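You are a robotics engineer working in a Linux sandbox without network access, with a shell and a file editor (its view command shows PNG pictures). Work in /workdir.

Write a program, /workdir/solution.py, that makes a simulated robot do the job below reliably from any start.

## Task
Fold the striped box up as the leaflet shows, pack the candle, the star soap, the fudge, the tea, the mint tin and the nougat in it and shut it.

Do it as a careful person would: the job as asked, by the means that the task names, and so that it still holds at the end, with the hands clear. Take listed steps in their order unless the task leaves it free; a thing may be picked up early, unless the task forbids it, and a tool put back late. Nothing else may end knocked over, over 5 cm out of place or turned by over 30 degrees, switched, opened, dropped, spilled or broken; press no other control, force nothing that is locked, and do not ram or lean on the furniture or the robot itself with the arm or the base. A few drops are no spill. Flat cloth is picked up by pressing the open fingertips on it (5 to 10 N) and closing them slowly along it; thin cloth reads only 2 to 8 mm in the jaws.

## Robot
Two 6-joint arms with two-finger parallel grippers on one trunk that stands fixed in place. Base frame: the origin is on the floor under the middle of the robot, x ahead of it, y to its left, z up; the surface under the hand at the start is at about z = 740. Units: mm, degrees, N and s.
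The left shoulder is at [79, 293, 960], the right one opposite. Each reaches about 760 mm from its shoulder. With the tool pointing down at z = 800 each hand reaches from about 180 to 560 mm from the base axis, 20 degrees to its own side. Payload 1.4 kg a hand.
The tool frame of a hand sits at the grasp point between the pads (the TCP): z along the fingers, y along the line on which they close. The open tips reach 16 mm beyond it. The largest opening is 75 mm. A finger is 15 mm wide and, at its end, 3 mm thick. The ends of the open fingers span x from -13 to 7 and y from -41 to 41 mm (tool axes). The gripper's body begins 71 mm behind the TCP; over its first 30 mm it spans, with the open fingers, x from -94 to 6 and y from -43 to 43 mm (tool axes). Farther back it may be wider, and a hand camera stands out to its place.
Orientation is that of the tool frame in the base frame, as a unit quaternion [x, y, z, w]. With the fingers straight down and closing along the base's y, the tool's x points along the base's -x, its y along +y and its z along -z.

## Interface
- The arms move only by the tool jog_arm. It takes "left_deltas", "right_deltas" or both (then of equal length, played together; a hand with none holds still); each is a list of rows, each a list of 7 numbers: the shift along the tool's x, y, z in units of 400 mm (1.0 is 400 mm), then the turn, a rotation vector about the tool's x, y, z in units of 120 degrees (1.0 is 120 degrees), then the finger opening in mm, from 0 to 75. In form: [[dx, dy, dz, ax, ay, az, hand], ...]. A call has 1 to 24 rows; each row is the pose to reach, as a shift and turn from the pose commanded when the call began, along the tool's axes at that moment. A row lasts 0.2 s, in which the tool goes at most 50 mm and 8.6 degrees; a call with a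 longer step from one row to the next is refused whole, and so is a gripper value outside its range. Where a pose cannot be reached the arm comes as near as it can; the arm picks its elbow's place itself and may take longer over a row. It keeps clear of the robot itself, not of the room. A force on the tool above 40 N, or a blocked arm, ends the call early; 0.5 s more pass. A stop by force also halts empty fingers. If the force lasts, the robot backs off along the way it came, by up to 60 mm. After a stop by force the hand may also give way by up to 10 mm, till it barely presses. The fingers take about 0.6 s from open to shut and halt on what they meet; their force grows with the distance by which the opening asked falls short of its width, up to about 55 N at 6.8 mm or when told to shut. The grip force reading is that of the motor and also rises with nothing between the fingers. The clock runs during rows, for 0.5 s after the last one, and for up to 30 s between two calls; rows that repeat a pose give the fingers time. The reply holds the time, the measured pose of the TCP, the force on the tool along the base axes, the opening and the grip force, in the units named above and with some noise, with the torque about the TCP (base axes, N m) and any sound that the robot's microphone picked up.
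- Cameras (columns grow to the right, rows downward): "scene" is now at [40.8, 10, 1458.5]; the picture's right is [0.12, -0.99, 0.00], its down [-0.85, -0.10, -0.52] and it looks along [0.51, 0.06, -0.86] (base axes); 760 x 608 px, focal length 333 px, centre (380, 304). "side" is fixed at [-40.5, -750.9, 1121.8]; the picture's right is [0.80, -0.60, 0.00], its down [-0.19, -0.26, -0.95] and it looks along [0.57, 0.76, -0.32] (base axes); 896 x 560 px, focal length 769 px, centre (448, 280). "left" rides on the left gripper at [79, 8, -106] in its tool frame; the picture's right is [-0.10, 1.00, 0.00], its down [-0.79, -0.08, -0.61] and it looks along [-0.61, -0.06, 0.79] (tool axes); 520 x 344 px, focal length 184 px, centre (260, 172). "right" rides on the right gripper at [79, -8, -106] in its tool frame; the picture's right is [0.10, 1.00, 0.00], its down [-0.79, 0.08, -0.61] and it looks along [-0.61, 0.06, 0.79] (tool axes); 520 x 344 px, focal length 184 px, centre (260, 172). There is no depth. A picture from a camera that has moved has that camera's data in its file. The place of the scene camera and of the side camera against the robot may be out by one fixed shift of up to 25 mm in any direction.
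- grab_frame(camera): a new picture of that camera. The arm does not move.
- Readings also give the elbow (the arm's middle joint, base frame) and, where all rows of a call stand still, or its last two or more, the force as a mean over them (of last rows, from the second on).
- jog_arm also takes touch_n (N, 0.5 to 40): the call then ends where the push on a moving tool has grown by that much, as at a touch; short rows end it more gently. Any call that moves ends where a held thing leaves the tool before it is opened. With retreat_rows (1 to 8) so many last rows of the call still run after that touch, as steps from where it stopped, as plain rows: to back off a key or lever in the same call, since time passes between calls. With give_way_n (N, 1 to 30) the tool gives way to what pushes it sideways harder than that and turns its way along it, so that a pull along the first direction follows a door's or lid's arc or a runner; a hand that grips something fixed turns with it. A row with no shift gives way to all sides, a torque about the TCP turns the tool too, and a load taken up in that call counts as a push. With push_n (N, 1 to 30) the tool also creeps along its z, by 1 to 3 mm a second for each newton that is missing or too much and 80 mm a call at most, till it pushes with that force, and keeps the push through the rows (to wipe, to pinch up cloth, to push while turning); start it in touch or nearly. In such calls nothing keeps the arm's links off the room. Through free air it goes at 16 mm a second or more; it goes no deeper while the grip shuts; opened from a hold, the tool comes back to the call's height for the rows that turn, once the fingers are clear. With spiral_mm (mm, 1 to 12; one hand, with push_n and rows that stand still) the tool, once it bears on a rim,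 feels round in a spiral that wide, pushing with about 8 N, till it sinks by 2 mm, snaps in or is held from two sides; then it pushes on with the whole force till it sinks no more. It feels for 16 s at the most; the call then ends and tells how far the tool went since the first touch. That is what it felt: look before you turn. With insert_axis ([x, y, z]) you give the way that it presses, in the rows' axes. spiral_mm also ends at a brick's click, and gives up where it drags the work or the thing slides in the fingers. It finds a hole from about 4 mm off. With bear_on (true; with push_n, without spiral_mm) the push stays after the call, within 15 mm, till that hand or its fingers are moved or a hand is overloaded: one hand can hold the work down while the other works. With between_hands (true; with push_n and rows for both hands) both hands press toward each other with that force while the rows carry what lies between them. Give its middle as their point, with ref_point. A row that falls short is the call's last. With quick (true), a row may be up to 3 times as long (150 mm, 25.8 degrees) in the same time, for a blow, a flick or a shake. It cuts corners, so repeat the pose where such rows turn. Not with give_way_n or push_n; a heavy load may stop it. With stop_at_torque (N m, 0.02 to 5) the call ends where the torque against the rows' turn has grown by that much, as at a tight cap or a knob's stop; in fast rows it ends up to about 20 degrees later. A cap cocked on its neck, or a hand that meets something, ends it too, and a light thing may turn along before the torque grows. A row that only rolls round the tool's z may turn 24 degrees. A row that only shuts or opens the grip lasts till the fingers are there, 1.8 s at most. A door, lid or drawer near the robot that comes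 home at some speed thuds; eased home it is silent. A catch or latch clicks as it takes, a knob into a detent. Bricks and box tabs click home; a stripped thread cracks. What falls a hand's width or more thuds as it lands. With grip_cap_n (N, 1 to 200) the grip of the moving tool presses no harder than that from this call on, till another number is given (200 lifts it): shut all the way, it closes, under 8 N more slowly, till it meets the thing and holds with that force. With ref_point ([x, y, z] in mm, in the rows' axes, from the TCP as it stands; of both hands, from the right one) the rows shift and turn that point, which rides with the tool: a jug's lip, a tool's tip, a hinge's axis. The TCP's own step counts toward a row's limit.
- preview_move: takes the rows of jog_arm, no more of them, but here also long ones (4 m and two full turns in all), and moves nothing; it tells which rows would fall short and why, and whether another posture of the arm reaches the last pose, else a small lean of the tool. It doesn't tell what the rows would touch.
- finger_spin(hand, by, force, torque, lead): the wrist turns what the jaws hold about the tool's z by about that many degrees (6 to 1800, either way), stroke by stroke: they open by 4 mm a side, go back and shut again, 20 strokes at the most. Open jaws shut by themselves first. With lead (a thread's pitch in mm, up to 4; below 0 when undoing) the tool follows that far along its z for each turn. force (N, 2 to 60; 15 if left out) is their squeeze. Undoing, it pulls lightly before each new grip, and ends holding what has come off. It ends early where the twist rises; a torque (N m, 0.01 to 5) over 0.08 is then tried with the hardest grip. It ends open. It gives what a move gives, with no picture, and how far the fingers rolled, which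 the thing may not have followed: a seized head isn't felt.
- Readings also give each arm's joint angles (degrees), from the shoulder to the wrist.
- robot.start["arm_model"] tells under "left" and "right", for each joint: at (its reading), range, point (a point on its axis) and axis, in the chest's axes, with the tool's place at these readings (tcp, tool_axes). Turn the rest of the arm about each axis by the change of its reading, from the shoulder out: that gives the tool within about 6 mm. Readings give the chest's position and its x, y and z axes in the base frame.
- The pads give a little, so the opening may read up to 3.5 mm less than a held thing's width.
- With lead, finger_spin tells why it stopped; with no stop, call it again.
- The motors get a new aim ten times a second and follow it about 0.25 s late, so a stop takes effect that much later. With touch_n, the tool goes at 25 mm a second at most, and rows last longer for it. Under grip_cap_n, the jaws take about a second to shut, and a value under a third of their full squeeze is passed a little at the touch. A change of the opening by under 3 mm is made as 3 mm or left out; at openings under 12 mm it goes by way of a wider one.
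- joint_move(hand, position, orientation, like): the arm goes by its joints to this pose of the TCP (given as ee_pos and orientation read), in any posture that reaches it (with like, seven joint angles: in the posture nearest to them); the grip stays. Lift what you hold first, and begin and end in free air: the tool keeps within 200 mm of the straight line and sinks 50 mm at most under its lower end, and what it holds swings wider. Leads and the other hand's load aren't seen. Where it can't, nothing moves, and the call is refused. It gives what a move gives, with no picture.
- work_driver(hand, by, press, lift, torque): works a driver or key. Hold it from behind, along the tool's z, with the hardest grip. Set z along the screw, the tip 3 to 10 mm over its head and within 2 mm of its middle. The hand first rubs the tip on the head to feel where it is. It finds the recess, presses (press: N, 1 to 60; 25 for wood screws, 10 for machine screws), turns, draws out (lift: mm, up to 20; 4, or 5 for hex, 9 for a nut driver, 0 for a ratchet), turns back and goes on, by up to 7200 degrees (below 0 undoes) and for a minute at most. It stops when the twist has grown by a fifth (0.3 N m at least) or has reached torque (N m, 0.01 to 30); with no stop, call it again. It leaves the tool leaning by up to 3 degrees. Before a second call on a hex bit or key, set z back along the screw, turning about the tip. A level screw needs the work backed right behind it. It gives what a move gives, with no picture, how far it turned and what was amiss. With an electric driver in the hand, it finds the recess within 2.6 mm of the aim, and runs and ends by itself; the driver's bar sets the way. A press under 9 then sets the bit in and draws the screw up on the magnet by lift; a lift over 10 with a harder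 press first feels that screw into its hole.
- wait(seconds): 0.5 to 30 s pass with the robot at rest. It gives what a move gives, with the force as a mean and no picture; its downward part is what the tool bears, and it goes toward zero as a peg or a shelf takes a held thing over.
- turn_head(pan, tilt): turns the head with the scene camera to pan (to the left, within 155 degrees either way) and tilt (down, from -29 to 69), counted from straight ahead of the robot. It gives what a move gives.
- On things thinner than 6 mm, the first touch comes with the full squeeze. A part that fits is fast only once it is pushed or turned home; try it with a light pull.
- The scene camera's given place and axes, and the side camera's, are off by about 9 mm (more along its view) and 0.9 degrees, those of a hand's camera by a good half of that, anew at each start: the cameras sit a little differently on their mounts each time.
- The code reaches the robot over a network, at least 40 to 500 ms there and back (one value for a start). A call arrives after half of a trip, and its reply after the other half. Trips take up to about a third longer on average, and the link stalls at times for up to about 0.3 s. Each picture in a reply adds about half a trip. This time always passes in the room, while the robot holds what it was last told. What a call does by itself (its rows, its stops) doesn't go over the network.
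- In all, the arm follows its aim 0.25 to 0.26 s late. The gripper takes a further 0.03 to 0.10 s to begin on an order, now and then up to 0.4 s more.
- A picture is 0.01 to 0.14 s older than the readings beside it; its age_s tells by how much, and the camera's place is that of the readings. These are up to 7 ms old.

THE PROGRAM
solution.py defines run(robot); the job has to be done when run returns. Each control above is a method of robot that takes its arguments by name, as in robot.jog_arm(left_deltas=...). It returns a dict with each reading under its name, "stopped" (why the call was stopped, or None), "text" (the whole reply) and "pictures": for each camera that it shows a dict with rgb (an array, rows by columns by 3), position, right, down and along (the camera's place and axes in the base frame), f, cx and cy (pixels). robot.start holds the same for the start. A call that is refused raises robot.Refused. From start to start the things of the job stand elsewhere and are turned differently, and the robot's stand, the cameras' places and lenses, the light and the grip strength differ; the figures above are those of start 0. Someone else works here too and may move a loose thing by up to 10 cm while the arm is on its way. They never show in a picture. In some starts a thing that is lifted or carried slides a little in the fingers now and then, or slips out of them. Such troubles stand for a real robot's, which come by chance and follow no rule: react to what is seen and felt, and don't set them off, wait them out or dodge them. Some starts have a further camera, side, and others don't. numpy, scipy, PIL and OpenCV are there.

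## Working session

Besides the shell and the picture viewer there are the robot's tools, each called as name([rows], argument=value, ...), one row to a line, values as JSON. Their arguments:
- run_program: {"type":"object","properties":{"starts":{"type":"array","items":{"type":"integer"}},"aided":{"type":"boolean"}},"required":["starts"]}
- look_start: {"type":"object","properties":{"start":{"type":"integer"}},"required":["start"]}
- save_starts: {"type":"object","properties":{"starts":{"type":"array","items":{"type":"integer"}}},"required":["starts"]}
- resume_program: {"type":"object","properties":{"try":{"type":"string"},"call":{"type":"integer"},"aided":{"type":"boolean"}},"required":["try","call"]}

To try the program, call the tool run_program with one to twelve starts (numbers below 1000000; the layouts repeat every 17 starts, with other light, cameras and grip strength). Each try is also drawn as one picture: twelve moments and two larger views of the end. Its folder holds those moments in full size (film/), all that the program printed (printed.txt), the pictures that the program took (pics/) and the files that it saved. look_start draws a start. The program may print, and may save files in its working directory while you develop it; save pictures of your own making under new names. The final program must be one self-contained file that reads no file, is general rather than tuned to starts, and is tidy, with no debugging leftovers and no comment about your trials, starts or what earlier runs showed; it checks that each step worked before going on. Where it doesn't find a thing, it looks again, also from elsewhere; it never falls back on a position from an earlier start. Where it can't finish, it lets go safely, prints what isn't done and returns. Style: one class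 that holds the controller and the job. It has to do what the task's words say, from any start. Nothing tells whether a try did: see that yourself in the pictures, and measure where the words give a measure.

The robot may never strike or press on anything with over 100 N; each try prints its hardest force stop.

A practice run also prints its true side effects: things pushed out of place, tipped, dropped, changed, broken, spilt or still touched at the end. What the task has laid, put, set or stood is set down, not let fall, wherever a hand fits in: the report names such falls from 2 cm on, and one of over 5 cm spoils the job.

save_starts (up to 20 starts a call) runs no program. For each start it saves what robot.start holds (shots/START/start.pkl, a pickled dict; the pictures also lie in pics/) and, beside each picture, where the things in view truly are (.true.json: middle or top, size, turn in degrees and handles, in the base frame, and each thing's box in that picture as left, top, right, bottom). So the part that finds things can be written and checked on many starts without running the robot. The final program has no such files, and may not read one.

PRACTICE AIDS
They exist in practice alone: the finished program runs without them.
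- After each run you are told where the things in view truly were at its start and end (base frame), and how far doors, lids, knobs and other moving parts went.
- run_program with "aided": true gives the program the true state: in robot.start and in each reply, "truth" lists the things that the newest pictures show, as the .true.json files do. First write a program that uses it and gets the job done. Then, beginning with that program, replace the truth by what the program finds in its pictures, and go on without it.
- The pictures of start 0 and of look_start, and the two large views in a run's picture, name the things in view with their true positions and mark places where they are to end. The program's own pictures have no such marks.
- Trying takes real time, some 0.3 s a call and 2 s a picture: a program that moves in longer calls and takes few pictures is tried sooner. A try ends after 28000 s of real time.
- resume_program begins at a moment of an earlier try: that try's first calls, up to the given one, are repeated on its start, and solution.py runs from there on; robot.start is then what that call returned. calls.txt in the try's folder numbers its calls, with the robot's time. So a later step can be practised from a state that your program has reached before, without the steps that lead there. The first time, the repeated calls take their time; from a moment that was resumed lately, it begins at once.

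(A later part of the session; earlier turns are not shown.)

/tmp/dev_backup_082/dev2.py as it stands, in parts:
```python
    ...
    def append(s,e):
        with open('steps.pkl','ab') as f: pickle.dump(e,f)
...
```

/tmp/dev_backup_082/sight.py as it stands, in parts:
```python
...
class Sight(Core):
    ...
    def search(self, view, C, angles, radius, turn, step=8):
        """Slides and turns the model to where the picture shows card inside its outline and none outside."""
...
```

save_starts(starts=[1000,1001,1002,1003,1004,1005,1006,1007,1008,1009,1010,1011,1012,1013,1014,1015,1016,1017,1018,1019])

```text
shots/1000: start.pkl, pics/000_scene.true.json, pics/000_right.true.json, pics/000_left.true.json, pics/000_side.true.json
shots/1001: start.pkl, pics/000_scene.true.json, pics/000_right.true.json, pics/000_left.true.json, pics/000_side.true.json
shots/1002: start.pkl, pics/000_scene.true.json, pics/000_right.true.json, pics/000_left.true.json, pics/000_side.true.json
shots/1003: start.pkl, pics/000_scene.true.json, pics/000_right.true.json, pics/000_left.true.json, pics/000_side.true.json
shots/1004: start.pkl, pics/000_scene.true.json, pics/000_right.true.json, pics/000_left.true.json, pics/000_side.true.json
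shots/1005: start.pkl, pics/000_scene.true.json, pics/000_right.true.json, pics/000_left.true.json, pics/000_side.true.json
shots/1006: start.pkl, pics/000_scene.true.json, pics/000_right.true.json, pics/000_left.true.json, pics/000_side.true.json
shots/1007: start.pkl, pics/000_scene.true.json, pics/000_right.true.json, pics/000_left.true.json, pics/000_side.true.json
shots/1008: start.pkl, pics/000_scene.true.json, pics/000_right.true.json, pics/000_left.true.json, pics/000_side.true.json
shots/1009: start.pkl, pics/000_scene.true.json, pics/000_right.true.json, pics/000_left.true.json, pics/000_side.true.json
shots/1010: start.pkl, pics/000_scene.true.json, pics/000_right.true.json, pics/000_left.true.json, pics/000_side.true.json
shots/1011: start.pkl, pics/000_scene.true.json, pics/000_right.true.json, pics/000_left.true.json, pics/000_side.true.json
shots/1012: start.pkl, pics/000_scene.true.json, pics/000_right.true.json, pics/000_left.true.json, pics/000_side.true.json
shots/1013: start.pkl, pics/000_scene.true.json, pics/000_right.true.json, pics/000_left.true.json, pics/000_side.true.json
shots/1014: start.pkl, pics/000_scene.true.json, pics/000_right.true.json, pics/000_left.true.json, pics/000_side.true.json
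shots/1015: start.pkl, pics/000_scene.true.json, pics/000_right.true.json, pics/000_left.true.json, pics/000_side.true.json
shots/1016: start.pkl, pics/000_scene.true.json, pics/000_right.true.json, pics/000_left.true.json, pics/000_side.true.json
shots/1017: start.pkl, pics/000_scene.true.json, pics/000_right.true.json, pics/000_left.true.json, pics/000_side.true.json
shots/1018: start.pkl, pics/000_scene.true.json, pics/000_right.true.json, pics/000_left.true.json, pics/000_side.true.json
shots/1019: start.pkl, pics/000_scene.true.json, pics/000_right.true.json, pics/000_left.true.json, pics/000_side.true.json
```

save_starts(starts=[1020,1021,1022,1023,1024,1025,1026,1027,1028,1029,1030,1031,1032,1033,1034,1035,1036,1037,1038,1039])

```text
shots/1020: start.pkl, pics/000_scene.true.json, pics/000_right.true.json, pics/000_left.true.json, pics/000_side.true.json
shots/1021: start.pkl, pics/000_scene.true.json, pics/000_right.true.json, pics/000_left.true.json, pics/000_side.true.json
shots/1022: start.pkl, pics/000_scene.true.json, pics/000_right.true.json, pics/000_left.true.json, pics/000_side.true.json
shots/1023: start.pkl, pics/000_scene.true.json, pics/000_right.true.json, pics/000_left.true.json, pics/000_side.true.json
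shots/1024: start.pkl, pics/000_scene.true.json, pics/000_right.true.json, pics/000_left.true.json, pics/000_side.true.json
shots/1025: start.pkl, pics/000_scene.true.json, pics/000_right.true.json, pics/000_left.true.json, pics/000_side.true.json
shots/1026: start.pkl, pics/000_scene.true.json, pics/000_right.true.json, pics/000_left.true.json, pics/000_side.true.json
shots/1027: start.pkl, pics/000_scene.true.json, pics/000_right.true.json, pics/000_left.true.json, pics/000_side.true.json
shots/1028: start.pkl, pics/000_scene.true.json, pics/000_right.true.json, pics/000_left.true.json, pics/000_side.true.json
shots/1029: start.pkl, pics/000_scene.true.json, pics/000_right.true.json, pics/000_left.true.json, pics/000_side.true.json
shots/1030: start.pkl, pics/000_scene.true.json, pics/000_right.true.json, pics/000_left.true.json, pics/000_side.true.json
shots/1031: start.pkl, pics/000_scene.true.json, pics/000_right.true.json, pics/000_left.true.json, pics/000_side.true.json
shots/1032: start.pkl, pics/000_scene.true.json, pics/000_right.true.json, pics/000_left.true.json, pics/000_side.true.json
shots/1033: start.pkl, pics/000_scene.true.json, pics/000_right.true.json, pics/000_left.true.json, pics/000_side.true.json
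shots/1034: start.pkl, pics/000_scene.true.json, pics/000_right.true.json, pics/000_left.true.json, pics/000_side.true.json
shots/1035: start.pkl, pics/000_scene.true.json, pics/000_right.true.json, pics/000_left.true.json, pics/000_side.true.json
shots/1036: start.pkl, pics/000_scene.true.json, pics/000_right.true.json, pics/000_left.true.json, pics/000_side.true.json
shots/1037: start.pkl, pics/000_scene.true.json, pics/000_right.true.json, pics/000_left.true.json, pics/000_side.true.json
shots/1038: start.pkl, pics/000_scene.true.json, pics/000_right.true.json, pics/000_left.true.json, pics/000_side.true.json
shots/1039: start.pkl, pics/000_scene.true.json, pics/000_right.true.json, pics/000_left.true.json, pics/000_side.true.json
```

save_starts(starts=[1040,1041,1042,1043,1044,1045,1046,1047,1048,1049,1050,1051,1052,1053,1054,1055,1056,1057,1058,1059])

```text
shots/1040: start.pkl, pics/000_scene.true.json, pics/000_right.true.json, pics/000_left.true.json, pics/000_side.true.json
shots/1041: start.pkl, pics/000_scene.true.json, pics/000_right.true.json, pics/000_left.true.json, pics/000_side.true.json
shots/1042: start.pkl, pics/000_scene.true.json, pics/000_right.true.json, pics/000_left.true.json, pics/000_side.true.json
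shots/1043: start.pkl, pics/000_scene.true.json, pics/000_right.true.json, pics/000_left.true.json, pics/000_side.true.json
shots/1044: start.pkl, pics/000_scene.true.json, pics/000_right.true.json, pics/000_left.true.json, pics/000_side.true.json
shots/1045: start.pkl, pics/000_scene.true.json, pics/000_right.true.json, pics/000_left.true.json, pics/000_side.true.json
shots/1046: start.pkl, pics/000_scene.true.json, pics/000_right.true.json, pics/000_left.true.json, pics/000_side.true.json
shots/1047: start.pkl, pics/000_scene.true.json, pics/000_right.true.json, pics/000_left.true.json, pics/000_side.true.json
shots/1048: start.pkl, pics/000_scene.true.json, pics/000_right.true.json, pics/000_left.true.json, pics/000_side.true.json
shots/1049: start.pkl, pics/000_scene.true.json, pics/000_right.true.json, pics/000_left.true.json, pics/000_side.true.json
shots/1050: start.pkl, pics/000_scene.true.json, pics/000_right.true.json, pics/000_left.true.json, pics/000_side.true.json
shots/1051: start.pkl, pics/000_scene.true.json, pics/000_right.true.json, pics/000_left.true.json, pics/000_side.true.json
shots/1052: start.pkl, pics/000_scene.true.json, pics/000_right.true.json, pics/000_left.true.json, pics/000_side.true.json
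shots/1053: start.pkl, pics/000_scene.true.json, pics/000_right.true.json, pics/000_left.true.json, pics/000_side.true.json
shots/1054: start.pkl, pics/000_scene.true.json, pics/000_right.true.json, pics/000_left.true.json, pics/000_side.true.json
shots/1055: start.pkl, pics/000_scene.true.json, pics/000_right.true.json, pics/000_left.true.json, pics/000_side.true.json
shots/1056: start.pkl, pics/000_scene.true.json, pics/000_right.true.json, pics/000_left.true.json, pics/000_side.true.json
shots/1057: start.pkl, pics/000_scene.true.json, pics/000_right.true.json, pics/000_left.true.json, pics/000_side.true.json
shots/1058: start.pkl, pics/000_scene.true.json, pics/000_right.true.json, pics/000_left.true.json, pics/000_side.true.json
shots/1059: start.pkl, pics/000_scene.true.json, pics/000_right.true.json, pics/000_left.true.json, pics/000_side.true.json
```

save_starts(starts=[1060,1061,1062,1063,1064,1065,1066,1067,1068,1069,1070,1071,1072,1073,1074,1075,1076,1077,1078,1079])

```text
shots/1060: start.pkl, pics/000_scene.true.json, pics/000_right.true.json, pics/000_left.true.json, pics/000_side.true.json
shots/1061: start.pkl, pics/000_scene.true.json, pics/000_right.true.json, pics/000_left.true.json, pics/000_side.true.json
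shots/1062: start.pkl, pics/000_scene.true.json, pics/000_right.true.json, pics/000_left.true.json, pics/000_side.true.json
shots/1063: start.pkl, pics/000_scene.true.json, pics/000_right.true.json, pics/000_left.true.json, pics/000_side.true.json
shots/1064: start.pkl, pics/000_scene.true.json, pics/000_right.true.json, pics/000_left.true.json, pics/000_side.true.json
shots/1065: start.pkl, pics/000_scene.true.json, pics/000_right.true.json, pics/000_left.true.json, pics/000_side.true.json
shots/1066: start.pkl, pics/000_scene.true.json, pics/000_right.true.json, pics/000_left.true.json, pics/000_side.true.json
shots/1067: start.pkl, pics/000_scene.true.json, pics/000_right.true.json, pics/000_left.true.json, pics/000_side.true.json
shots/1068: start.pkl, pics/000_scene.true.json, pics/000_right.true.json, pics/000_left.true.json, pics/000_side.true.json
shots/1069: start.pkl, pics/000_scene.true.json, pics/000_right.true.json, pics/000_left.true.json, pics/000_side.true.json
shots/1070: start.pkl, pics/000_scene.true.json, pics/000_right.true.json, pics/000_left.true.json, pics/000_side.true.json
shots/1071: start.pkl, pics/000_scene.true.json, pics/000_right.true.json, pics/000_left.true.json, pics/000_side.true.json
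shots/1072: start.pkl, pics/000_scene.true.json, pics/000_right.true.json, pics/000_left.true.json, pics/000_side.true.json
shots/1073: start.pkl, pics/000_scene.true.json, pics/000_right.true.json, pics/000_left.true.json, pics/000_side.true.json
shots/1074: start.pkl, pics/000_scene.true.json, pics/000_right.true.json, pics/000_left.true.json, pics/000_side.true.json
shots/1075: start.pkl, pics/000_scene.true.json, pics/000_right.true.json, pics/000_left.true.json, pics/000_side.true.json
shots/1076: start.pkl, pics/000_scene.true.json, pics/000_right.true.json, pics/000_left.true.json, pics/000_side.true.json
shots/1077: start.pkl, pics/000_scene.true.json, pics/000_right.true.json, pics/000_left.true.json, pics/000_side.true.json
shots/1078: start.pkl, pics/000_scene.true.json, pics/000_right.true.json, pics/000_left.true.json, pics/000_side.true.json
shots/1079: start.pkl, pics/000_scene.true.json, pics/000_right.true.json, pics/000_left.true.json, pics/000_side.true.json
```

save_starts(starts=[1080,1081,1082,1083,1084,1085,1086,1087,1088,1089,1090,1091,1092,1093,1094,1095,1096,1097,1098,1099])

```text
shots/1080: start.pkl, pics/000_scene.true.json, pics/000_right.true.json, pics/000_left.true.json, pics/000_side.true.json
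shots/1081: start.pkl, pics/000_scene.true.json, pics/000_right.true.json, pics/000_left.true.json, pics/000_side.true.json
shots/1082: start.pkl, pics/000_scene.true.json, pics/000_right.true.json, pics/000_left.true.json, pics/000_side.true.json
shots/1083: start.pkl, pics/000_scene.true.json, pics/000_right.true.json, pics/000_left.true.json, pics/000_side.true.json
shots/1084: start.pkl, pics/000_scene.true.json, pics/000_right.true.json, pics/000_left.true.json, pics/000_side.true.json
shots/1085: start.pkl, pics/000_scene.true.json, pics/000_right.true.json, pics/000_left.true.json, pics/000_side.true.json
shots/1086: start.pkl, pics/000_scene.true.json, pics/000_right.true.json, pics/000_left.true.json, pics/000_side.true.json
shots/1087: start.pkl, pics/000_scene.true.json, pics/000_right.true.json, pics/000_left.true.json, pics/000_side.true.json
shots/1088: start.pkl, pics/000_scene.true.json, pics/000_right.true.json, pics/000_left.true.json, pics/000_side.true.json
shots/1089: start.pkl, pics/000_scene.true.json, pics/000_right.true.json, pics/000_left.true.json, pics/000_side.true.json
shots/1090: start.pkl, pics/000_scene.true.json, pics/000_right.true.json, pics/000_left.true.json, pics/000_side.true.json
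shots/1091: start.pkl, pics/000_scene.true.json, pics/000_right.true.json, pics/000_left.true.json, pics/000_side.true.json
shots/1092: start.pkl, pics/000_scene.true.json, pics/000_right.true.json, pics/000_left.true.json, pics/000_side.true.json
shots/1093: start.pkl, pics/000_scene.true.json, pics/000_right.true.json, pics/000_left.true.json, pics/000_side.true.json
shots/1094: start.pkl, pics/000_scene.true.json, pics/000_right.true.json, pics/000_left.true.json, pics/000_side.true.json
shots/1095: start.pkl, pics/000_scene.true.json, pics/000_right.true.json, pics/000_left.true.json, pics/000_side.true.json
shots/1096: start.pkl, pics/000_scene.true.json, pics/000_right.true.json, pics/000_left.true.json, pics/000_side.true.json
shots/1097: start.pkl, pics/000_scene.true.json, pics/000_right.true.json, pics/000_left.true.json, pics/000_side.true.json
shots/1098: start.pkl, pics/000_scene.true.json, pics/000_right.true.json, pics/000_left.true.json, pics/000_side.true.json
shots/1099: start.pkl, pics/000_scene.true.json, pics/000_right.true.json, pics/000_left.true.json, pics/000_side.true.json
```

```bash
cd /workdir; cat > /tmp/expo.py <<'EOF_PY'
import cv2, numpy as np, glob, json, os, re
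rows=[]
seen=set()
for p in sorted(glob.glob('runs/*_start*/pics/000_scene.png')+glob.glob('shots/*/pics/*scene.png')):
    m=re.search(r'start(\d+)|shots/(\d+)',p); s=int(m.group(1) or m.group(2))
    if s in seen: continue
    seen.add(s)
    r=[s]
    for cam in ('scene','left','right'):
        im=cv2.imread(p.replace('scene',cam))
        if im is None: r+= [0,0]; continue
        if cam=='scene': im=im[230:400,200:600]
        else: im=im[:150]
        r+=[int(np.percentile(im[...,1],70)), round(float((im[...,1]>=253).mean()),2)]
    rows.append(r)
for r in sorted(rows,key=lambda r:-r[1])[:10]: print(r, r[0]%17)
print()
for r in sorted(rows,key=lambda r:-max(r[3],r[5]))[:12]: print(r, r[0]%17)
print()
for r in sorted(rows,key=lambda r:min(r[1],r[3],r[5]))[:8]: print(r, r[0]%17)
print(len(rows))
EOF_PY
python /tmp/expo.py; cat shots/1000/pics/000_scene.true.json | head -c 2500
```

```text
[91, 255, 0.52, 185, 0.0, 237, 0.09] 6
[1072, 254, 0.41, 164, 0.0, 185, 0.0] 1
[1006, 223, 0.08, 160, 0.0, 197, 0.0] 3
[94, 217, 0.09, 156, 0.0, 194, 0.0] 9
[1024, 212, 0.08, 160, 0.0, 182, 0.0] 4
[77, 209, 0.0, 171, 0.0, 182, 0.0] 9
[1009, 208, 0.01, 202, 0.05, 183, 0.0] 6
[1086, 208, 0.01, 169, 0.0, 206, 0.0] 15
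[5, 206, 0.05, 201, 0.03, 218, 0.05] 5
[44, 206, 0.02, 178, 0.01, 196, 0.0] 10

[67, 189, 0.0, 173, 0.0, 251, 0.26] 16
[1004, 193, 0.01, 191, 0.0, 239, 0.1] 1
[91, 255, 0.52, 185, 0.0, 237, 0.09] 6
[1094, 187, 0.0, 231, 0.19, 208, 0.0] 6
[43, 187, 0.0, 167, 0.0, 230, 0.09] 9
[88, 179, 0.0, 227, 0.12, 200, 0.0] 3
[1065, 195, 0.0, 184, 0.0, 227, 0.05] 11
[1068, 199, 0.0, 189, 0.01, 225, 0.0] 14
[15, 181, 0.0, 124, 0.0, 224, 0.03] 15
[48, 175, 0.0, 178, 0.01, 224, 0.01] 14
[1001, 192, 0.05, 200, 0.07, 223, 0.02] 15
[26, 191, 0.0, 165, 0.0, 221, 0.06] 9

[15, 181, 0.0, 124, 0.0, 224, 0.03] 15
[78, 196, 0.0, 134, 0.0, 186, 0.0] 10
[1021, 203, 0.0, 135, 0.0, 197, 0.0] 1
[1027, 166, 0.0, 135, 0.0, 204, 0.0] 7
[46, 172, 0.0, 137, 0.0, 181, 0.0] 12
[1098, 180, 0.0, 138, 0.0, 218, 0.03] 10
[1016, 193, 0.02, 140, 0.0, 184, 0.0] 13
[2, 184, 0.0, 146, 0.0, 179, 0.0] 2
177
{"time_s": 0.0, "things": [{"name": "striped box", "centre": [358.0, -147.0, 741.0], "size": [182.0, 139.0, 2.0], "yaw": 141.0, "tilt": 0, "foot_top_z": [740.0, 742.0], "box": [395, 271, 492, 358]}, {"name": "candle", "centre": [316.0, 202.0, 760.0], "size": [37.0, 37.0, 20.0], "yaw": 43.0, "tilt": 1, "foot_top_z": [750.0, 770.0], "box": [276, 311, 296, 331]}, {"name": "striped box inside", "top": [358.0, -147.0, 742.0], "size": [156.0, 106.0], "yaw": 141.0}, {"name": "star soap", "centre": [369.0, 248.0, 758.0], "size": [44.0, 42.0, 18.0], "yaw": 30.0, "tilt": 1, "foot_top_z": [749.0, 768.0], "box": [260, 289, 280, 308]}, {"name": "fudge", "centre": [367.0, 140.0, 760.0], "size": [52.0, 26.0, 19.0], "yaw": 126.0, "tilt": 1, "foot_top_z": [750.0, 770.0], "box": [304, 289, 330, 312]}, {"name": "tea", "centre": [421.0, 185.0, 760.0], "size": [38.0, 38.0, 20.0], "yaw": 45.0, "tilt": 1, "foot_top_z": [749.0, 770.0], "box":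 [288, 268, 311, 290]}, {"name": "mint tin", "centre": [418.0, 78.0, 760.0], "size": [39.0, 39.0, 18.0], "yaw": 27.0, "tilt": 1, "foot_top_z": [750.0, 769.0], "box": [337, 272, 355, 290]}, {"name": "nougat", "centre": [472.0, 123.0, 759.0], "size": [52.0, 24.0, 18.0], "yaw": 133.0, "tilt": 1, "foot_top_z": [750.0, 768.0], "box": [317, 250, 340, 272]}, {"name": "striped box right side", "centre": [267.0, -73.0, 741.0], "moves": "turns", "axis": [0.63, 0.78, 0.0], "pivot": [288.0, -90.0, 741.0], "now": 0.0, "shut_open": [90.0, 0.0], "box": [382, 320, 446, 376]}, {"name": "striped box right front ear", "centre": [328.0, 2.0, 741.0], "handles": [[345.0, 17.0, 741.0]], "moves": "turns", "axis": [0.78, -0.63, 0.0], "pivot": [309.0, -21.0, 741.0], "now": -0.0, "shut_open": [90.0, 0.0], "box": [364, 306, 395, 337]}, {"name": "striped box front wall", "centre": [418.0, -72.0, 741.0], "moves": "turns", "axis": [0.78, -0.63, 0.0], "pivot": [402.0, -92.0, 741.0], "now": 0.0, "shut_open": [90.0, 0.0], "box": [377, 256, 434, 319]}, {"name": "striped box wall top", "centre": [436.0, -50.0, 741.0], "moves": "turns", "axis": [0.78, -0.63, 0.0], "pivot": [435.0, -52.0, 741.0], "now": -0.1, "shut_open": [90.0, 0.0], "box": [377, 254, 424, 305]}, {"name": "striped box inner wall", "centre": [454.0, -28.0, 741.0], "handles": [[465.0, -14.0, 741.0]], "moves": "turns", "axis": [0.78, -0.63, 0.0], "pivot": [438.0, -48.0, 741.0], "now": -0.0, "shut_open": [90.0, 0.0], "box": [362, 251, 423, 304]}, {"name": "striped box right back ear", "centre": [208.0, -147.0, 741.0
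```

```bash
cd /workdir/dev; cat fold.py
```

```text
from setup import *


# How far short of a panel's edge the fingers are told to shut while they pry it up.
BITE = 12
# How the front wall may stand: flat, raised more or less, rolled and sprung back, or shut.
FRONT_STATES = [dict(front=front, top=top, inner=inner) for front, top, inner in ((0, 0, 42), (32, 3, 42), (54, 2, 30), (52, 30, 76), (90, 90, 90))]


# Poses to calibrate from, as hand, x, y, height and stance: high over the table, and low over the blank's usual place.
HIGH_POSTS = [("right", 330, -380, 170, 270), ("right", 300, -260, 150, 180), ("right", 340, -140, 130, 100),
              ("left", 320, 60, 170, 90, 10, 270), ("left", 300, 0, 140, 170, 20, 300),
              ("left", 400, -40, 130, 60, 25, 315)]
LOW_POSTS = [("left", 330, -110, 80, 40, 38, 305), ("left", 420, -60, 80, 215, 38, 315), ("left", 400, 90, 170, 100),
             ("left", 330, -90, 90, 125, 18, 305), ("right", 380, -120, 80, 180, 30, 90),
             ("right", 280, -150, 70, 95, 25, 180), ("right", 420, -220, 70, 270, 35, 0),
             ("right", 360, -380, 80, 180, 25, 270), ("right", 290, -300, 70, 270, 20, 180),
             ("right", 430, -260, 60, 100)]


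def rest_angle(folded):
    """A crease keeps about this much of the angle that it was folded to."""
    return 0.65 * max(folded - 13, 0)


class Fold(Setup):
    # Sides and front

    def follow(self, h, path, grips=None, pushes=None, limit=12):
        """Goes along poses in the box's frame, pushing harder wherever the soft arm has been held back."""
        extra = np.zeros(3)
        for i, T in enumerate(path):
            push = self.box[:3, :3] @ pushes[i] if pushes else 0
            self.go(h, T, grip=grips and grips[i:i + 1], force=push + extra, step=7)
            _, points, axes = self.chain(h, self.solve(h, self.goal[h]))
            goal = apply(self.goal[h], TIP)
            levers = np.cross(axes, goal - points)
            give = levers.T @ (levers / STIFFNESS[:, None]) / 1000
            extra = extra + 0.6 * np.linalg.solve(give + 0.5 * np.eye(3), goal - self.tip(h))
            extra *= limit / max(np.linalg.norm(extra), limit)

    def stroke(self, h, crease, out, length, R, start, most=None, roll=42):
        """One fingertip stands on the card while the other finger takes a panel's edge up.

        A low panel is pried up by rolling the hand; a steeper one is then pushed over, to the angle given."""
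        axis = np.cross(out, UP)
        inset = min(67 - length * cos(start), 60)
        foot = crease - out * inset + UP * CARD
        hand = lambda lean, width: about(foot, axis, lean) @ place(foot + out * width / 2, R)

        def span(lean, angle):
            """How far apart the fingertips are with the hand at a lean and the panel at an angle."""
            if angle - lean < 90:
                return inset * cos(lean) + length * cos(angle - lean)
            return inset * sin(angle) / sin(angle - lean)

        def stuck(lean):
            """The panel's angle while its edge stays on the fingertip."""
            sine = min(sin(start) + inset / length * sin(lean), max(sin(70), sin(start)))
            return lean + np.degrees(np.arcsin(sine))

        width, flat, force = span(0, start), start < 6, 24 if start < 40 else 14
        down = about(foot + out * width / 2, axis, -2 * flat) @ hand(0, width) @ pose([0, 0, 0.7 * flat])
        ready = down if flat else hand(0, 73)
        self.go(h, [pose(UP * 70) @ ready, pose(UP * (length * sin(start) + 12)) @ ready], grip=75, grip_cap_n=200)
        lift = first = inv(self.box) @ self.press(h, self.box @ ready, 0.7 * force) @ inv(ready)
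        if flat:
            self.go(h, lift @ down, force=-UP * 7, grip=width, rest=3, grip_cap_n=20)
        squeeze = 8 if start >= 40 else 5 if flat or most else 3.5
        self.go(h, lift @ down, force=-UP * force, grip=width - (BITE if start < 40 else 2), rest=4 if start < 40 else 1, grip_cap_n=squeeze)
        turns = [(lean, stuck(lean)) for lean in np.arange(3, (18 if most else roll) + 1, 3)]
        bite = [(BITE + lean / 14) * (start < 40) for lean, _ in turns]
        if most:
            upright = turns[-1][0], max(turns[-1][1], 92)
            turns += [*np.linspace(turns[-1], upright, 6)[1:], *np.linspace(upright, (roll, most), 9)[1:]]
            bite += [0] * 13
        widths = [span(*step) for step in turns]
        path, grips = [hand(lean, w) for (lean, _), w in zip(turns, widths)], list(np.subtract(widths, bite))
        count = len(turns) - 8 * bool(most)
        pushes = [self.box[:3, :3] @ (out * sin(lean / 3) - UP * cos(lean / 3)) * np.interp(lean, (12, 42), (force, 0.85 * force)) for lean, _ in turns]
        for i in range(0, count, 4):
            part = slice(i, min(i + 4, count))
            self.go(h, [lift @ T for T in path[part]], force=pushes[part], grip=grips[part], rest=1 if most or part.stop < count else 8)
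            lift = pose(UP * np.clip((self.force(h)[2] + self.load[h][2] + 2) / 3.5, -2.5, 2.5)) @ lift
        if most:
            self.go(h, [lift @ T for T in path[count:]], force=[-UP * 14] * 8, grip=widths[count:], rest=1, grip_cap_n=20)
        self.rep(f"stroke {start:.0f} {most}", h)
        lift = max(lift, first, key=lambda T: T[2, 3])
        self.go(h, [lift @ T for T in path[-2::-2] + [hand(0, 73)]], force=-UP * 4, grip=[min(w + 8, 75) for w in widths[-2::-2]] + [75], grip_cap_n=200)
        self.go(h, [lift @ pose(UP * 5) @ hand(0, 73), pose(UP * 70) @ hand(0, 73)], force=[0 * UP] * 2)

    @staticmethod
    def stroke_ways(crease, out, cameras):
        """The outermost poses of the strokes on a panel, for each way of turning the hand."""
        extremes = (15, 36, 0), (15, 25, 42), (60, 10, 42), (60, 10, 42), (60, 36, 0)
        return [[about(crease - out * inset, np.cross(out, UP), roll)
                 @ place(crease + out * (reach - inset), aim(-UP, camera)) for inset, reach, roll in extremes]
                for camera in cameras]

    def pry(self, name, crease, out, length, cameras, wanted, most, roll, later=()):
        """Strokes a panel up till it stays at the wanted angle; the last stroke takes it to the angle most."""
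        for count in range(10):
            before = self.box
            way, *_ = self.bring([("right", self.stroke_ways(crease, out, cameras)), *later], [crease + out * (length * cos(self.angles[name]) + 8)])
            lookout = place(crease + UP * 85, way[0][:3, :3])
            if not count or before is not self.box:
                self.approach("right", lookout, grip=75)
                self.locate("right", {name: 8})
            start = self.angles[name]
            if start > wanted:
                return
            last = start > 27
            try:
                self.stroke("right", crease, out, length, way[0][:3, :3], start, *((most, roll) if last else ()))
            except Trouble:
                self.withdraw("right")
            self.go("right", lookout, grip=75, force=0 * UP, rest=1)
            self.angles[name] = max(rest_angle(most - 10), start) if last else start + 12
            self.locate("right", {name: 15})
            if self.angles[name] > wanted:
                return
        raise Trouble(f"the {name} didn't come up")

    def first_side(self):
        """The side that lies away from the robot is the easier one to begin with."""
        return "near" if self.box[:3, 0] @ [2, 1, 0] > 0 else "far"

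    def raise_sides(self):
        self.park("left")
        for end in sorted(("near", "far"), key=lambda end: end != self.first_side()):
            if self.angles[end + " side"] <= 54:
                self.pry(end + " side", U * SIGN[end] * 91, U * SIGN[end], 52, (V, -V), 54, 130, 42, [("right", self.side_holds(end))])

    def push_ways(self, end):
        """A fingertip's ways from outside a raised side, round its crease, till it lies well over the base."""
        out, start = SIGN[end] * U, self.angles[end + " side"]
        arc = [(38 * cos(angle), 38 * sin(angle)) for angle in (70, 90, 110, 130, 143, 151)]
        spots = [(52 * cos(start) + 14, 30), *arc]
        turns = [(0, lean, (7, 0, 16)) for lean in (0, 10, 20)] if end == "far" else [
            (camera, lean, (0, -3 * sin(camera), 16)) for lean in (22, 12, 4) for camera in (90, 270)]
        return [[place(out * (91 + u) + UP * (z + CARD), stance(camera, lean * share, 180), tip) for (u, z), share in zip(spots, (1, 1, 1, 0.7, 0.4, 0.4, 0.4))]
                for camera, lean, tip in turns]

    def set_sides(self, least=81):
        """The left hand holds the blank down, the right one folds each side over far enough that it stays upright."""
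        holds = [[place([0, v, CARD], stance(0, lean, 90))] for v, lean in ((-105, 35), (-140, 40))]
        for _ in range(3):
            ends = [end for end in ("near", "far") if self.angles[end + " side"] < least]
            if not ends:
                return
            hold, *paths = self.bring([("left", holds)] + [("right", self.push_ways(end), holds[0][0]) for end in ends])
            self.approach("right", paths[0][0], grip=0)
            self.hold_down("left", hold[0], 18)
            for end, path in zip(ends, paths):
                self.approach("right", path[0], grip=0)
                self.locate("right", {end + " side": 5}, 6)
                self.go("right", path[0], step=20)
                self.follow("right", path[1:] + path[-1:] * 2, pushes=[-UP * push for push in (0, 0, 0, 2, 3, 4, 4, 4)])
                self.go("right", path[-1], force=self.load["right"], rest=8)
                self.rep("pushed over")
                self.go("right", path[-2:1:-1], force=[0 * UP] * 4, step=12)
                self.angles.update({end + " side": 86, end + " front ear": -10, end + " back ear": -10})
                self.approach("right", place(U * SIGN[end] * 30, stance(heading(path[0][:3, 0]))), grip=75)
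                self.locate("right", {end + " side": 8, end + " front ear": 6, end + " back ear": 6}, 6)
            self.let_up("left")
        raise Trouble("the sides don't stay up")

    def twist_panel(self, name, path, most, height=75):
        """Pinches a panel's end, turns it round its crease and lets it set."""
        start, rest = self.angles[name], rest_angle(most)
        self.pinch("right", path[0], height, 60)
        self.angles[name] = (start + rest) / 2
        self.go("right", path[1:], rest=10)
        self.rep("twisted " + name)
        self.check_card("right")
        back = min(int((len(path) - 1) * (most - rest) / (most - start)), len(path) - 1)
        self.go("right", path[::-1][1:back + 1])
        self.angles[name] = rest
        self.release("right", height + 15)

    def check_ear(self, name):
        """An ear that catches turns the whole box instead."""
        before = self.box
        if not self.locate("right", {name: 12}, 8) or steps(before, self.box, 30, 15) > 1 or self.angles[name] < 72:
            self.angles[name] = min(self.angles[name], 45)
            raise Trouble(f"the {name} didn't stay folded")

    def ear_ways(self, end, row, most):
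        name, s = f"{end} {row} ear", SIGN[end]
        spot = s * (126 if row == "front" else 129), SIGN[row] * 106
        return [[self.grasp(name, spot, -s * U, -s * SIGN[row] * V, {name: turn, end + " side": side}) for turn in np.linspace(self.angles[name] + lead, most, 20)]
                for side in (89, 99, 80) for lead in (0, 10, 20)]

    def fold_front_ear(self, end):
        """The left hand holds the box by the inner wall meanwhile."""
        name = end + " front ear"
        self.set_sides(72)
        if self.angles[name] > 72:
            return
        holds = [[self.grasp("inner", (-68, -160), V, U, dict(inner=42), tilt)] for tilt in (0, 8)]
        hold, path = self.bring([("left", holds), ("right", self.ear_ways(end, "front", 153), holds[0][0])])
        aside = place([SIGN[end] * 50, 90, 0], stance(0))
        self.approach("right", aside, 95)
        self.pinch("left", hold[0])
        self.go("left", hold[0], force=-UP * 3)
        self.twist_panel(name, path, 153)
        self.approach("right", aside, 95)
        self.release("left")
        self.check_ear(name)

    def bend_inner_wall(self):
        """Takes the inner wall off the table, so that it can be pinched."""
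        self.park("left")
        self.pry("inner", np.array([40, -126.4, 0]), -V, 50.4, (U,), 40, 105, 24)

    def roll_course(self):
        """Where the left hand's inner fingertip goes, how the hand leans, how far it is open and how it pushes.

        It pushes the front wall up to the ears, takes the inner wall over them and ends astride both."""
        polar = lambda radius, angle: radius * np.array([cos(angle), sin(angle)])
        stages = [(34, 50, 22, 0), (44, 55, 22, 0), (54, 60, 22, 20), (65, 63, 20, 40), (74, 65, 16, 46),
                  (80, 68, 12, 46), (80, 80, 8, 46), (80, 92, 4, 46), (80, 104, 0, 42), (80, 116, 0, 36),
                  (81, 128, 0, 31), (83, 140, 0, 25), (86, 152, 0, 19), (89, 164, 0, 14)]
        course = [(polar(55, front) + polar(27, front + bend), lean, width,
                   np.array([0, sin(front + bend) * (bend < 100), cos(front + bend)]) * np.interp(front + bend, (90, 160), (0, 3.5)))
                  for front, bend, lean, width in stages]
        if self.angles["top"] + self.angles["inner"] < 80:
            return [((74, 52), 22, 0, 0 * UP)] + course
        return [((8, 82), 45, 70, 0 * UP), ((-15, 80), 45, 70, V), ((-37, 79), 45, 70, 2 * V), ((-26, 58), 30, 46, 2 * V - UP)] + course[-5:]

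    def roll_way(self):
        return [place([52, -69.5 - out, up], rot("y", 22) @ stance(0, lean, 90), (0, -width / 2 - 1.5, 16)) for (out, up), lean, width, _ in self.roll_course()]

    @staticmethod
    def base_holds():
        return [[place([u, 15, CARD], stance(0, 32, 270))] for u in (40, 0)]

    def hold_base(self, T):
        self.park("left")
        self.approach("right", T, grip=75)
        self.locate("right", {}, 8)
        self.hold_down("right", T, 22)

    def raise_front_wall(self):
        """The left hand lifts the front wall by the inner one, while the right hand holds the base down."""
        if self.angles["front"] > 20:
            return
        lifts = [[self.grasp("inner", (0, -160), V, U, dict(front=front, top=0, inner=55 - 0.45 * front), tilt) for front in np.linspace(0, 68, 13)] for tilt in (0, 12, 22)]
        hold, lift = self.bring([("right", self.base_holds()), ("left", lifts, self.base_holds()[0][0])])
        self.hold_base(hold[0])
        self.pinch("left", lift[0], force=14)
        self.go("left", lift[1:], step=8, rest=10)
        self.rep("lifted", "left")
        self.angles.update(front=34, top=5, inner=45)
        self.check_card("left")
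        self.go("left", lift[-2:6:-1], step=8)
        self.release("left", 110)
        self.let_up("right")

    def roll_inner_wall(self):
        """The left hand rolls the inner wall over the ears, while the right one holds the base down."""
        self.raise_front_wall()
        roll, (*_, widths, pushes) = self.roll_way(), zip(*self.roll_course())
        _, hold, _ = self.bring([("left", [roll], self.base_holds()[0][0]), ("right", self.base_holds()), ("right", self.lock_ways(), roll[-1])])
        self.hold_base(hold[0])
        self.approach("left", roll[0], 130, grip=widths[0])
        self.go("left", roll[0], step=20)
        self.angles.update(front=52, top=30, inner=76)
        self.follow("left", roll[1:], list(widths[1:]), pushes[1:])
        self.move("left", self.hand("left"), grip=0, rest=5, grip_cap_n=10)
        self.rep("squeezed", "left")
        if not 3 < self.state["left_width"] < 12:
            raise Trouble("the inner wall didn't come over the ears")
        self.angles.update(FRONT_STATES[-1])
        self.let_up("right", 80)

    def close_front(self):
        if self.clicks < 2:
            if self.angles["front"] < 80:
                self.roll_inner_wall()
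            self.lock_front()
        self.park("right")
        if self.holds_front():
            self.release("left", 90, 50)
        locked = "near side", "far side", "near front ear", "far front ear"
        self.angles.update(FRONT_STATES[-1] | dict.fromkeys(locked, 90))
        self.find_box([dict.fromkeys(("near back ear", "far back ear"), -5)])

    @staticmethod
    def lock_ways(v=-67):
        return [[place([-60, v - 2, 52], stance(*turn), (-2.5, 0, 16))] for turn in ((80, 20, 300), (60, 15, 270), (60, 30, 270))]

    def lock_front(self):
        """The left hand squeezes the walls together and the right one presses on their top, till both tabs click."""
        self.hold_front()
        for shift in 0, -3, 2:
            ways = self.lock_ways((apply(inv(self.box), self.tip("left"))[1] - 67.5) / 2 + shift)
            T, = self.way("right", ways, self.here("left")) or self.tow(*ways)
            self.approach("right", T, 80, grip=0)
            self.go("right", pose(UP * 10) @ T, rest=1)
            self.go("right", [T, T], force=[-UP * 8, -UP * 20], rest=2)
            for force, opening in (26, 10), (31, 14):
                if self.clicks >= 2 or self.tip("right")[2] < TABLE + 40:
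                    break
                allowed = self.load["right"] @ -UP + 35 - self.force("right")[2]
                self.go("right", T, force=-UP * min(force, allowed), rest=1)
                self.rep("pressing")
                self.move("left", self.goal["left"], grip=opening, rest=2, grip_cap_n=200)
                self.rep("opened", "left")
                for squeeze in 7, 40:
                    self.move("left", self.goal["left"], grip=0, rest=5, grip_cap_n=squeeze)
                    self.rep(f"lock {self.clicks}", "left")
            self.let_up("right", 80)
            if self.clicks >= 2:
                return
        raise Trouble("the front wall didn't lock")
```

```bash
cd /workdir/dev; cat lid.py dev2.py; grep -n '"scene"' *.py | grep -v '^cal\|^lib\|^ev\|^exp\|^dv'
```

```text
from fold import *
from treats import *


# How the lid may stand: open, sprung back more or less, or shut.
LID_STATES = [dict(back=back, lid=lid, flap=flap) for back, lid, flap in ((20, 2, 76), (25, 50, 70), (55, 50, 70), (82, 52, 70), (90, 90, 88))]


class Lid(Fold):
    # Back and lid

    def fold_back_ear(self, end):
        name, s = end + " back ear", SIGN[end]
        if self.angles[name] > 72:
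            return
        stops = [[place([-s * u, -73, 22], stance(camera, 35, 90))] for u in (65, 50) for camera in (0, 30, -30)]
        stop, path = self.bring([("left", stops), ("right", self.ear_ways(end, "back", 154), stops[0][0])])
        self.approach("left", pose(-8 * V) @ stop[0], grip=0)
        self.go("left", [pose(-8 * V) @ stop[0], stop[0]], step=20)
        self.twist_panel(name, path, 154)
        self.go("left", pose(-8 * V) @ self.here("left"))
        self.rise("left", 85)
        self.check_ear(name)

    def hold_front(self):
        """The left hand takes the box by its front wall, unless it has it already."""
        if not self.holds_front():
            holds = [[place([u, -67, 24], rot("y", 24) @ stance(0), (-3.5, 0, 16))] for u in (55, 20)]
            hold, = self.bring([("left", holds)])
            self.park("right")
            self.pinch("left", hold[0], force=28)

    def tow(self, *paths, later=(), tilt=0):
        """Takes the box by its front wall to where the right hand can go one of the ways, and returns that way.

        Later needs are for when the left hand has let go."""
        self.hold_front()
        grip = apply(inv(self.box), self.tip("left"))
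        for _ in range(3):
            hold = self.here("left")
            needs = [("right", paths, hold)] * bool(paths) + list(later)
            if abs(self.box[2, 1] - sin(tilt)) < 0.1 and (found := self.ways_here(needs, FEET)):
                self.move("left", self.goal["left"], force=-UP * 8)
                self.box = pose((self.tip("left") - apply(self.box, grip)) * [1, 1, 0]) @ self.box
                return found[0]
            stands = self.route(needs, FEET, ("left", [[hold]]), 70, tilt)
            self.park("right")
            self.move("left", stands @ hold, force=[0 * UP] * len(stands), step=14, turn=4, rest=1)
            self.box = stands[-1]
        raise Trouble("the box couldn't be brought to its place")

    def both(self, paths, **options):
        """Moves the hands together along poses, close to one another, in the frame of the box."""
        plans = {h: self.plan(h, [self.box @ T for T in path], step=48, turn=8.4)[0] for h, path in paths.items()}
        self.play(plans, **options)

    def raise_back_wall(self):
        hold = lambda back, tilt: self.grasp("flap", (-30, 280), -V, U, dict(back=back), tilt)
        backs = np.arange(0, 95, 2)
        path = self.tow(*([tipped(max(40 - back, 0)) @ hold(back, tilt) for back in backs] for tilt in (0, -15, -30)))
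        left = [tipped(40 - back) @ self.here("left") for back in backs[:21]]
        self.approach("right", path[0] @ pose([0, 0, -50]), 260, grip=50)
        self.go("left", left[::-2], rest=1)
        flat, self.box = self.box, self.box @ tipped(40)
        self.pinch("right", tipped(-40) @ path[0], 0, opening=50)
        self.box = flat
        self.both(dict(left=left, right=path[:21]))
        self.go("right", path[21:], force=[-4 * self.box[:3, :3] @ T[:3, 2] for T in path[21:]], rest=8)
        self.rep("upright")
        self.check_card("right")
        self.go("right", path[-2:19:-1])
        self.angles.update({"back": 33, "lid": 2, "near back ear": 86, "far back ear": 86})
        self.release("right", 0, 40)

    def sight_lid(self, path):
        """Looks at the lid from beside the start of a way to it, and moves that start to where the lid really hangs."""
        lid = frames(self.angles)["lid"]
        lookouts = sorted((path[0] @ pose([0, 0, -45], rot("z", roll)) for roll in (-55, -40, -25, 25, 40, 55)),
                          key=lambda T: -abs(T[:3, 0] @ lid[:3, 2] + 0.15))
        T, = self.way("right", [[T] for T in lookouts], self.here("left")) or [path[0] @ pose([0, 0, -45])]
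        self.approach("right", T, 0, grip=60)
        self.locate("right", {"back": 6, "lid": 5}, 4, [dict(back=back, lid=2) for back in (18, 24, 30, 36, 44)], 0.8)
        moved = frames(self.angles)["lid"] @ inv(lid)
        return [blend(moved @ T, T, share) for T, share in zip(path, np.linspace(0, 1, len(path)))]

    def crease_wing(self, end, most=154):
        """The box is tipped forward meanwhile, which takes the lid up to where the right hand can turn."""
        name, s = end + " wing", SIGN[end]
        self.hold_front()
        self.angles["back"] = 30
        ways = [[self.grasp(name, (s * 124, 221), -V, -s * U, {name: turn}, -s * tilt) for turn in np.linspace(self.angles[name], most, 22)] for tilt in (25, 15, 35, 9)]
        try:
            path = self.tow(*ways[:2], tilt=25)
        except Cramped:
            path = self.tow(*ways, tilt=33)
        self.twist_panel(name, self.sight_lid(path), most, 0)

    def crease_flap(self, most=136):
        self.hold_front()
        self.angles["back"] = min(self.angles["back"], 30)
        names = "back", "lid", "flap"
        stages = np.linspace([self.angles[name] for name in names], (12, 0, most), 20)
        twists = [[self.grasp("flap", (u, 282), -V, U, zip(names, stage), tilt) for stage in stages]
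                  for u, tilt in ((25, 0), (0, 0), (8, -12), (-25, 0))]
        self.twist_panel("flap", self.sight_lid(self.tow(*twists)), most, 0)
        self.angles.update(back=17, lid=1)

    def set_box_down(self):
        """Leaves the box where it can be packed and shut."""
        drops = [("left", [self.drop_way(name, lean) for lean in (20, 32)]) for name in TREATS]
        self.tow(later=self.shut_needs() + drops)
        self.release("left")
        self.find_box()

    @staticmethod
    def lid_pose(back, lid, along, lean, width):
        """The right hand with its front finger on the outside of the lid, so far along from the hinge."""
        spot = apply(frames(dict(back=back, lid=lid))["lid"], [0, 122.5 + along, -1])
        return place(spot, stance(0, lean, 270), (-3.5, width / 2 + 3, 16))

    def lid_course(self):
        """Up from behind the lid, over, and down till the wings are in and the rear finger is behind the back wall."""
        back, lid = max(self.angles["back"] - 12, 8), self.angles["lid"] * (self.angles["lid"] > 15)
        stops = [(back, lid, 120, 45, 0), (back / 2 + 45, lid, 120, 45, 0), (90, lid, 118, 35, 0),
                 (90, max(lid, 40), 118, 35, 0), (90, max(lid, 45), 66, 35, 75), (90, 65, 66, 35, 75)]
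        return [stage for a, b in zip(stops, stops[1:]) for stage in np.linspace(a, b, 9)[:-1]] + stops[-1:]

    @staticmethod
    def guide_pose(v, z):
        """The left hand with its shut fingertips before the front wall or the flap."""
        return place([0, v, z], stance(0, 45, 90), (-3.5, -3, 16))

    def shut_needs(self):
        guide = [self.guide_pose(*spot) for spot in ((-80, 35), (-100, 90), (-45, 88), (-49, 70))]
        push = [self.lid_pose(*stage) for stage in [*self.lid_course(), (90, 90, 70, 14, 75)]]
        return [("left", [guide]), ("right", [push])]

    def shut_lid(self):
        """The right hand brings the lid over, the left one keeps the box in place and then steers the flap in."""
        self.find_box()
        if self.is_shut():
            return
        self.bring(self.shut_needs())
        stages = self.lid_course()
        path, widths = [self.lid_pose(*stage) for stage in stages], [stage[-1] for stage in stages]
        self.approach("left", self.guide_pose(-80, 35), grip=0)
        self.go("left", [self.guide_pose(-80, 35), self.guide_pose(-63, 35)], step=20)
        self.swing("right", self.box @ pose([0, 45, 40]) @ path[0], grip=0)
        self.go("right", [pose(35 * V) @ path[0], path[0]], step=20, grip_cap_n=200)
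        self.go("right", path[1:], grip=widths[1:], step=12, rest=1)
        self.rep("lid over")
        self.angles.update(back=90, lid=65)
        self.go("left", [self.guide_pose(-100, 40), self.guide_pose(-100, 90)], step=20)
        self.go("left", [self.guide_pose(-62, 92), self.guide_pose(-45, 88)], step=6, rest=1)
        self.rep("guiding", "left")
        self.both(dict(left=[self.guide_pose(*spot) for spot in np.linspace((-45, 88), (-49, 70), 6)],
                       right=[self.lid_pose(*stage) for stage in np.linspace(stages[-1], (90, 77, 68, 25, 75), 6)]))
        self.rep("entered", "left")
        self.go("left", self.guide_pose(-100, 75), step=15)
        home = np.linspace((90, 77, 68, 25, 75), (90, 90, 70, 14, 75), 6)
        self.go("right", [self.lid_pose(*stage) for stage in home], force=-UP * 6, rest=3)
        self.rep("down")
        self.let_up("right", 110)
        self.angles.update(LID_STATES[-1])
        self.find_box(LID_STATES)
        self.rep("shut")
        if not self.is_shut():
            raise Trouble("the lid isn't shut")

    def is_shut(self):
        return self.angles["back"] > 72 and self.angles["back"] + self.angles["lid"] > 168
import glob,pickle,os,sys,time,traceback
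import numpy as np
from sight import *
np.set_printoptions(precision=1,suppress=True,linewidth=220)
TN={'right side':'near side','left side':'far side','right front ear':'near front ear','left front ear':'far front ear','right back ear':'near back ear','left back ear':'far back ear','front wall':'front','wall top':'top','inner wall':'inner','back wall':'back','lid':'lid','lid flap':'flap','right lid wing':'near wing','left lid wing':'far wing'}
SH=lambda k:''.join(w[0] for w in k.split()) if ' ' in k else k
def dev(Base):
  class Dev(Base):
    def __init__(s,robot,resume=None):
        s.log=[]; s.n=0; s.clicks=0; s.carrying=False; s.treats={}; s.truth={}; s.f=open('log.txt','a'); s.robot=robot; s.state=robot.start
        if resume: s.__dict__.update(pickle.load(open(glob.glob('/workdir/runs/%s/%s.state'%tuple(resume.split(':')))[0],'rb')))
        else: super().__init__(robot)
        s.caution={'body':0,'other arm':0}
        if not hasattr(s,'optics'): s.optics={}
        s.allowance=0
        s.upd(robot.start)
    def keep(s,name):
        pickle.dump({k:v for k,v in s.__dict__.items() if k not in('robot','log','f','state')},open(f'{name}.state','wb'))
    def say(s,*a): print(f"{s.n} {s.state['t']:.0f}s",*[f'{x:.1f}' if isinstance(x,float) and abs(x)>=1.01 else x for x in a],file=s.f,flush=True)
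    def upd(s,r):
        for t in r.get('truth',[]): s.truth[t['name'].replace('striped box ','')]=t
    def call(s,name,**k):
        try: r=super().call(name,**k)
        except s.robot.Refused as e: s.say('REFUSED',name,e); raise
        s.n+=1; s.upd(r)
        extra=[l for l in r['text'].split('\n') if not l.startswith(('left_','right_','chest','head','t:','taken','stops so far')) and 'joints allow' not in l]
        if extra: s.say('   #',str(extra)[:150])
        s.append(dict(name=name,n=s.n,pic=r.get('pictures'),state={a:b for a,b in s.state.items() if a not in('pictures','truth','text')},ang=s.tang(),box=s.box,angles=dict(s.angles),tb=s.truth.get('striped box')))
        return r
    def append(s,e):
        with open('steps.pkl','ab') as f: pickle.dump(e,f)
    def save(s): pickle.dump((s.log,{k:getattr(s,k,None) for k in ('offset','mount','head','tint','arm','free','clear','board','edge')}),open('log.pkl','wb'))
    def snap(s,cam): s.look(cam)
    def lies(s,name):
        if name in s.truth:
            t=s.truth[name]; B=s.truth['striped box']; s.say("  lies",name, apply(inv(pose(B["centre"], rot("z", B["yaw"]))), t["centre"]), t["tilt"], s.tb())
    def short(s,k): return SH(k)
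    def tang(s): return {TN.get(k,k):t['now'] for k,t in s.truth.items() if 'now' in t}
    def ta(s): return ' '.join(f'{SH(k)}={v:.0f}' for k,v in s.tang().items() if abs(v)>1.5)
    def tb(s):
        t=s.truth.get('striped box'); return t and f"[{t['centre'][0]:.0f} {t['centre'][1]:.0f} {t['centre'][2]-741:.0f} y{t['yaw']:.0f} t{t['tilt']}]"
    def rep(s,tag,h='right'):
        tip=apply(inv(s.box),s.tip(h)); G=apply(s.here(h),[0,0,16])
        s.say(tag,'tip',tip,'e',tip-G,'F',(s.box[:3,:3].T@s.force(h)).round(),'w',s.state[h+'_width'],s.state[h+'_grasp_force'],s.ta(),s.tb())
  return Dev
def runner(Base,job,resume=None):
    def run(robot):
        b=dev(Base)(robot,resume)
        try: job(b)
        except Exception: b.say(' | '.join(l.strip()[-110:] for l in traceback.format_exc().split('\n') if 'File' in l or l[:1].isalpha())[-520:])
        finally: b.save()
    return run

def agenda(lo=0,hi=99):
    def job(b):
        for i,(what,step,panels) in enumerate(b.agenda()):
            if lo<=i<hi:
                if not b.attempt(step,panels): b.say('GAVE UP'); return
                b.keep(str(i+1)); b.say('DONE',what,b.ta(),b.tb())
    return job

def load(run):
    d=(glob.glob(f'/workdir/runs/{run}')+glob.glob(f'/workdir/runs/{run}*'))[0]; log,extra=pickle.load(open(d+'/log.pkl','rb'))
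    if os.path.exists(d+'/steps.pkl'):
        with open(d+'/steps.pkl','rb') as f:
            while f.peek(1): log.append(pickle.load(f))
    return log,extra
pack.py:66:        if name in self.note_treats("scene"):
pack.py:114:        self.locate("scene", {"back": 6}, 6)
pack.py:141:        self.note_treats("scene")
setup.py:217:            view = self.look("scene")
setup.py:290:        fit = self.locate("scene", dict.fromkeys(names, 15), 15, states)
setup.py:292:            view = self.look("scene")
setup.py:295:                fit = self.locate("scene", dict.fromkeys(names, 15), 15, states)
setup.py:508:        known, middle = self.note_treats("scene"), self.board.mean(0)
```

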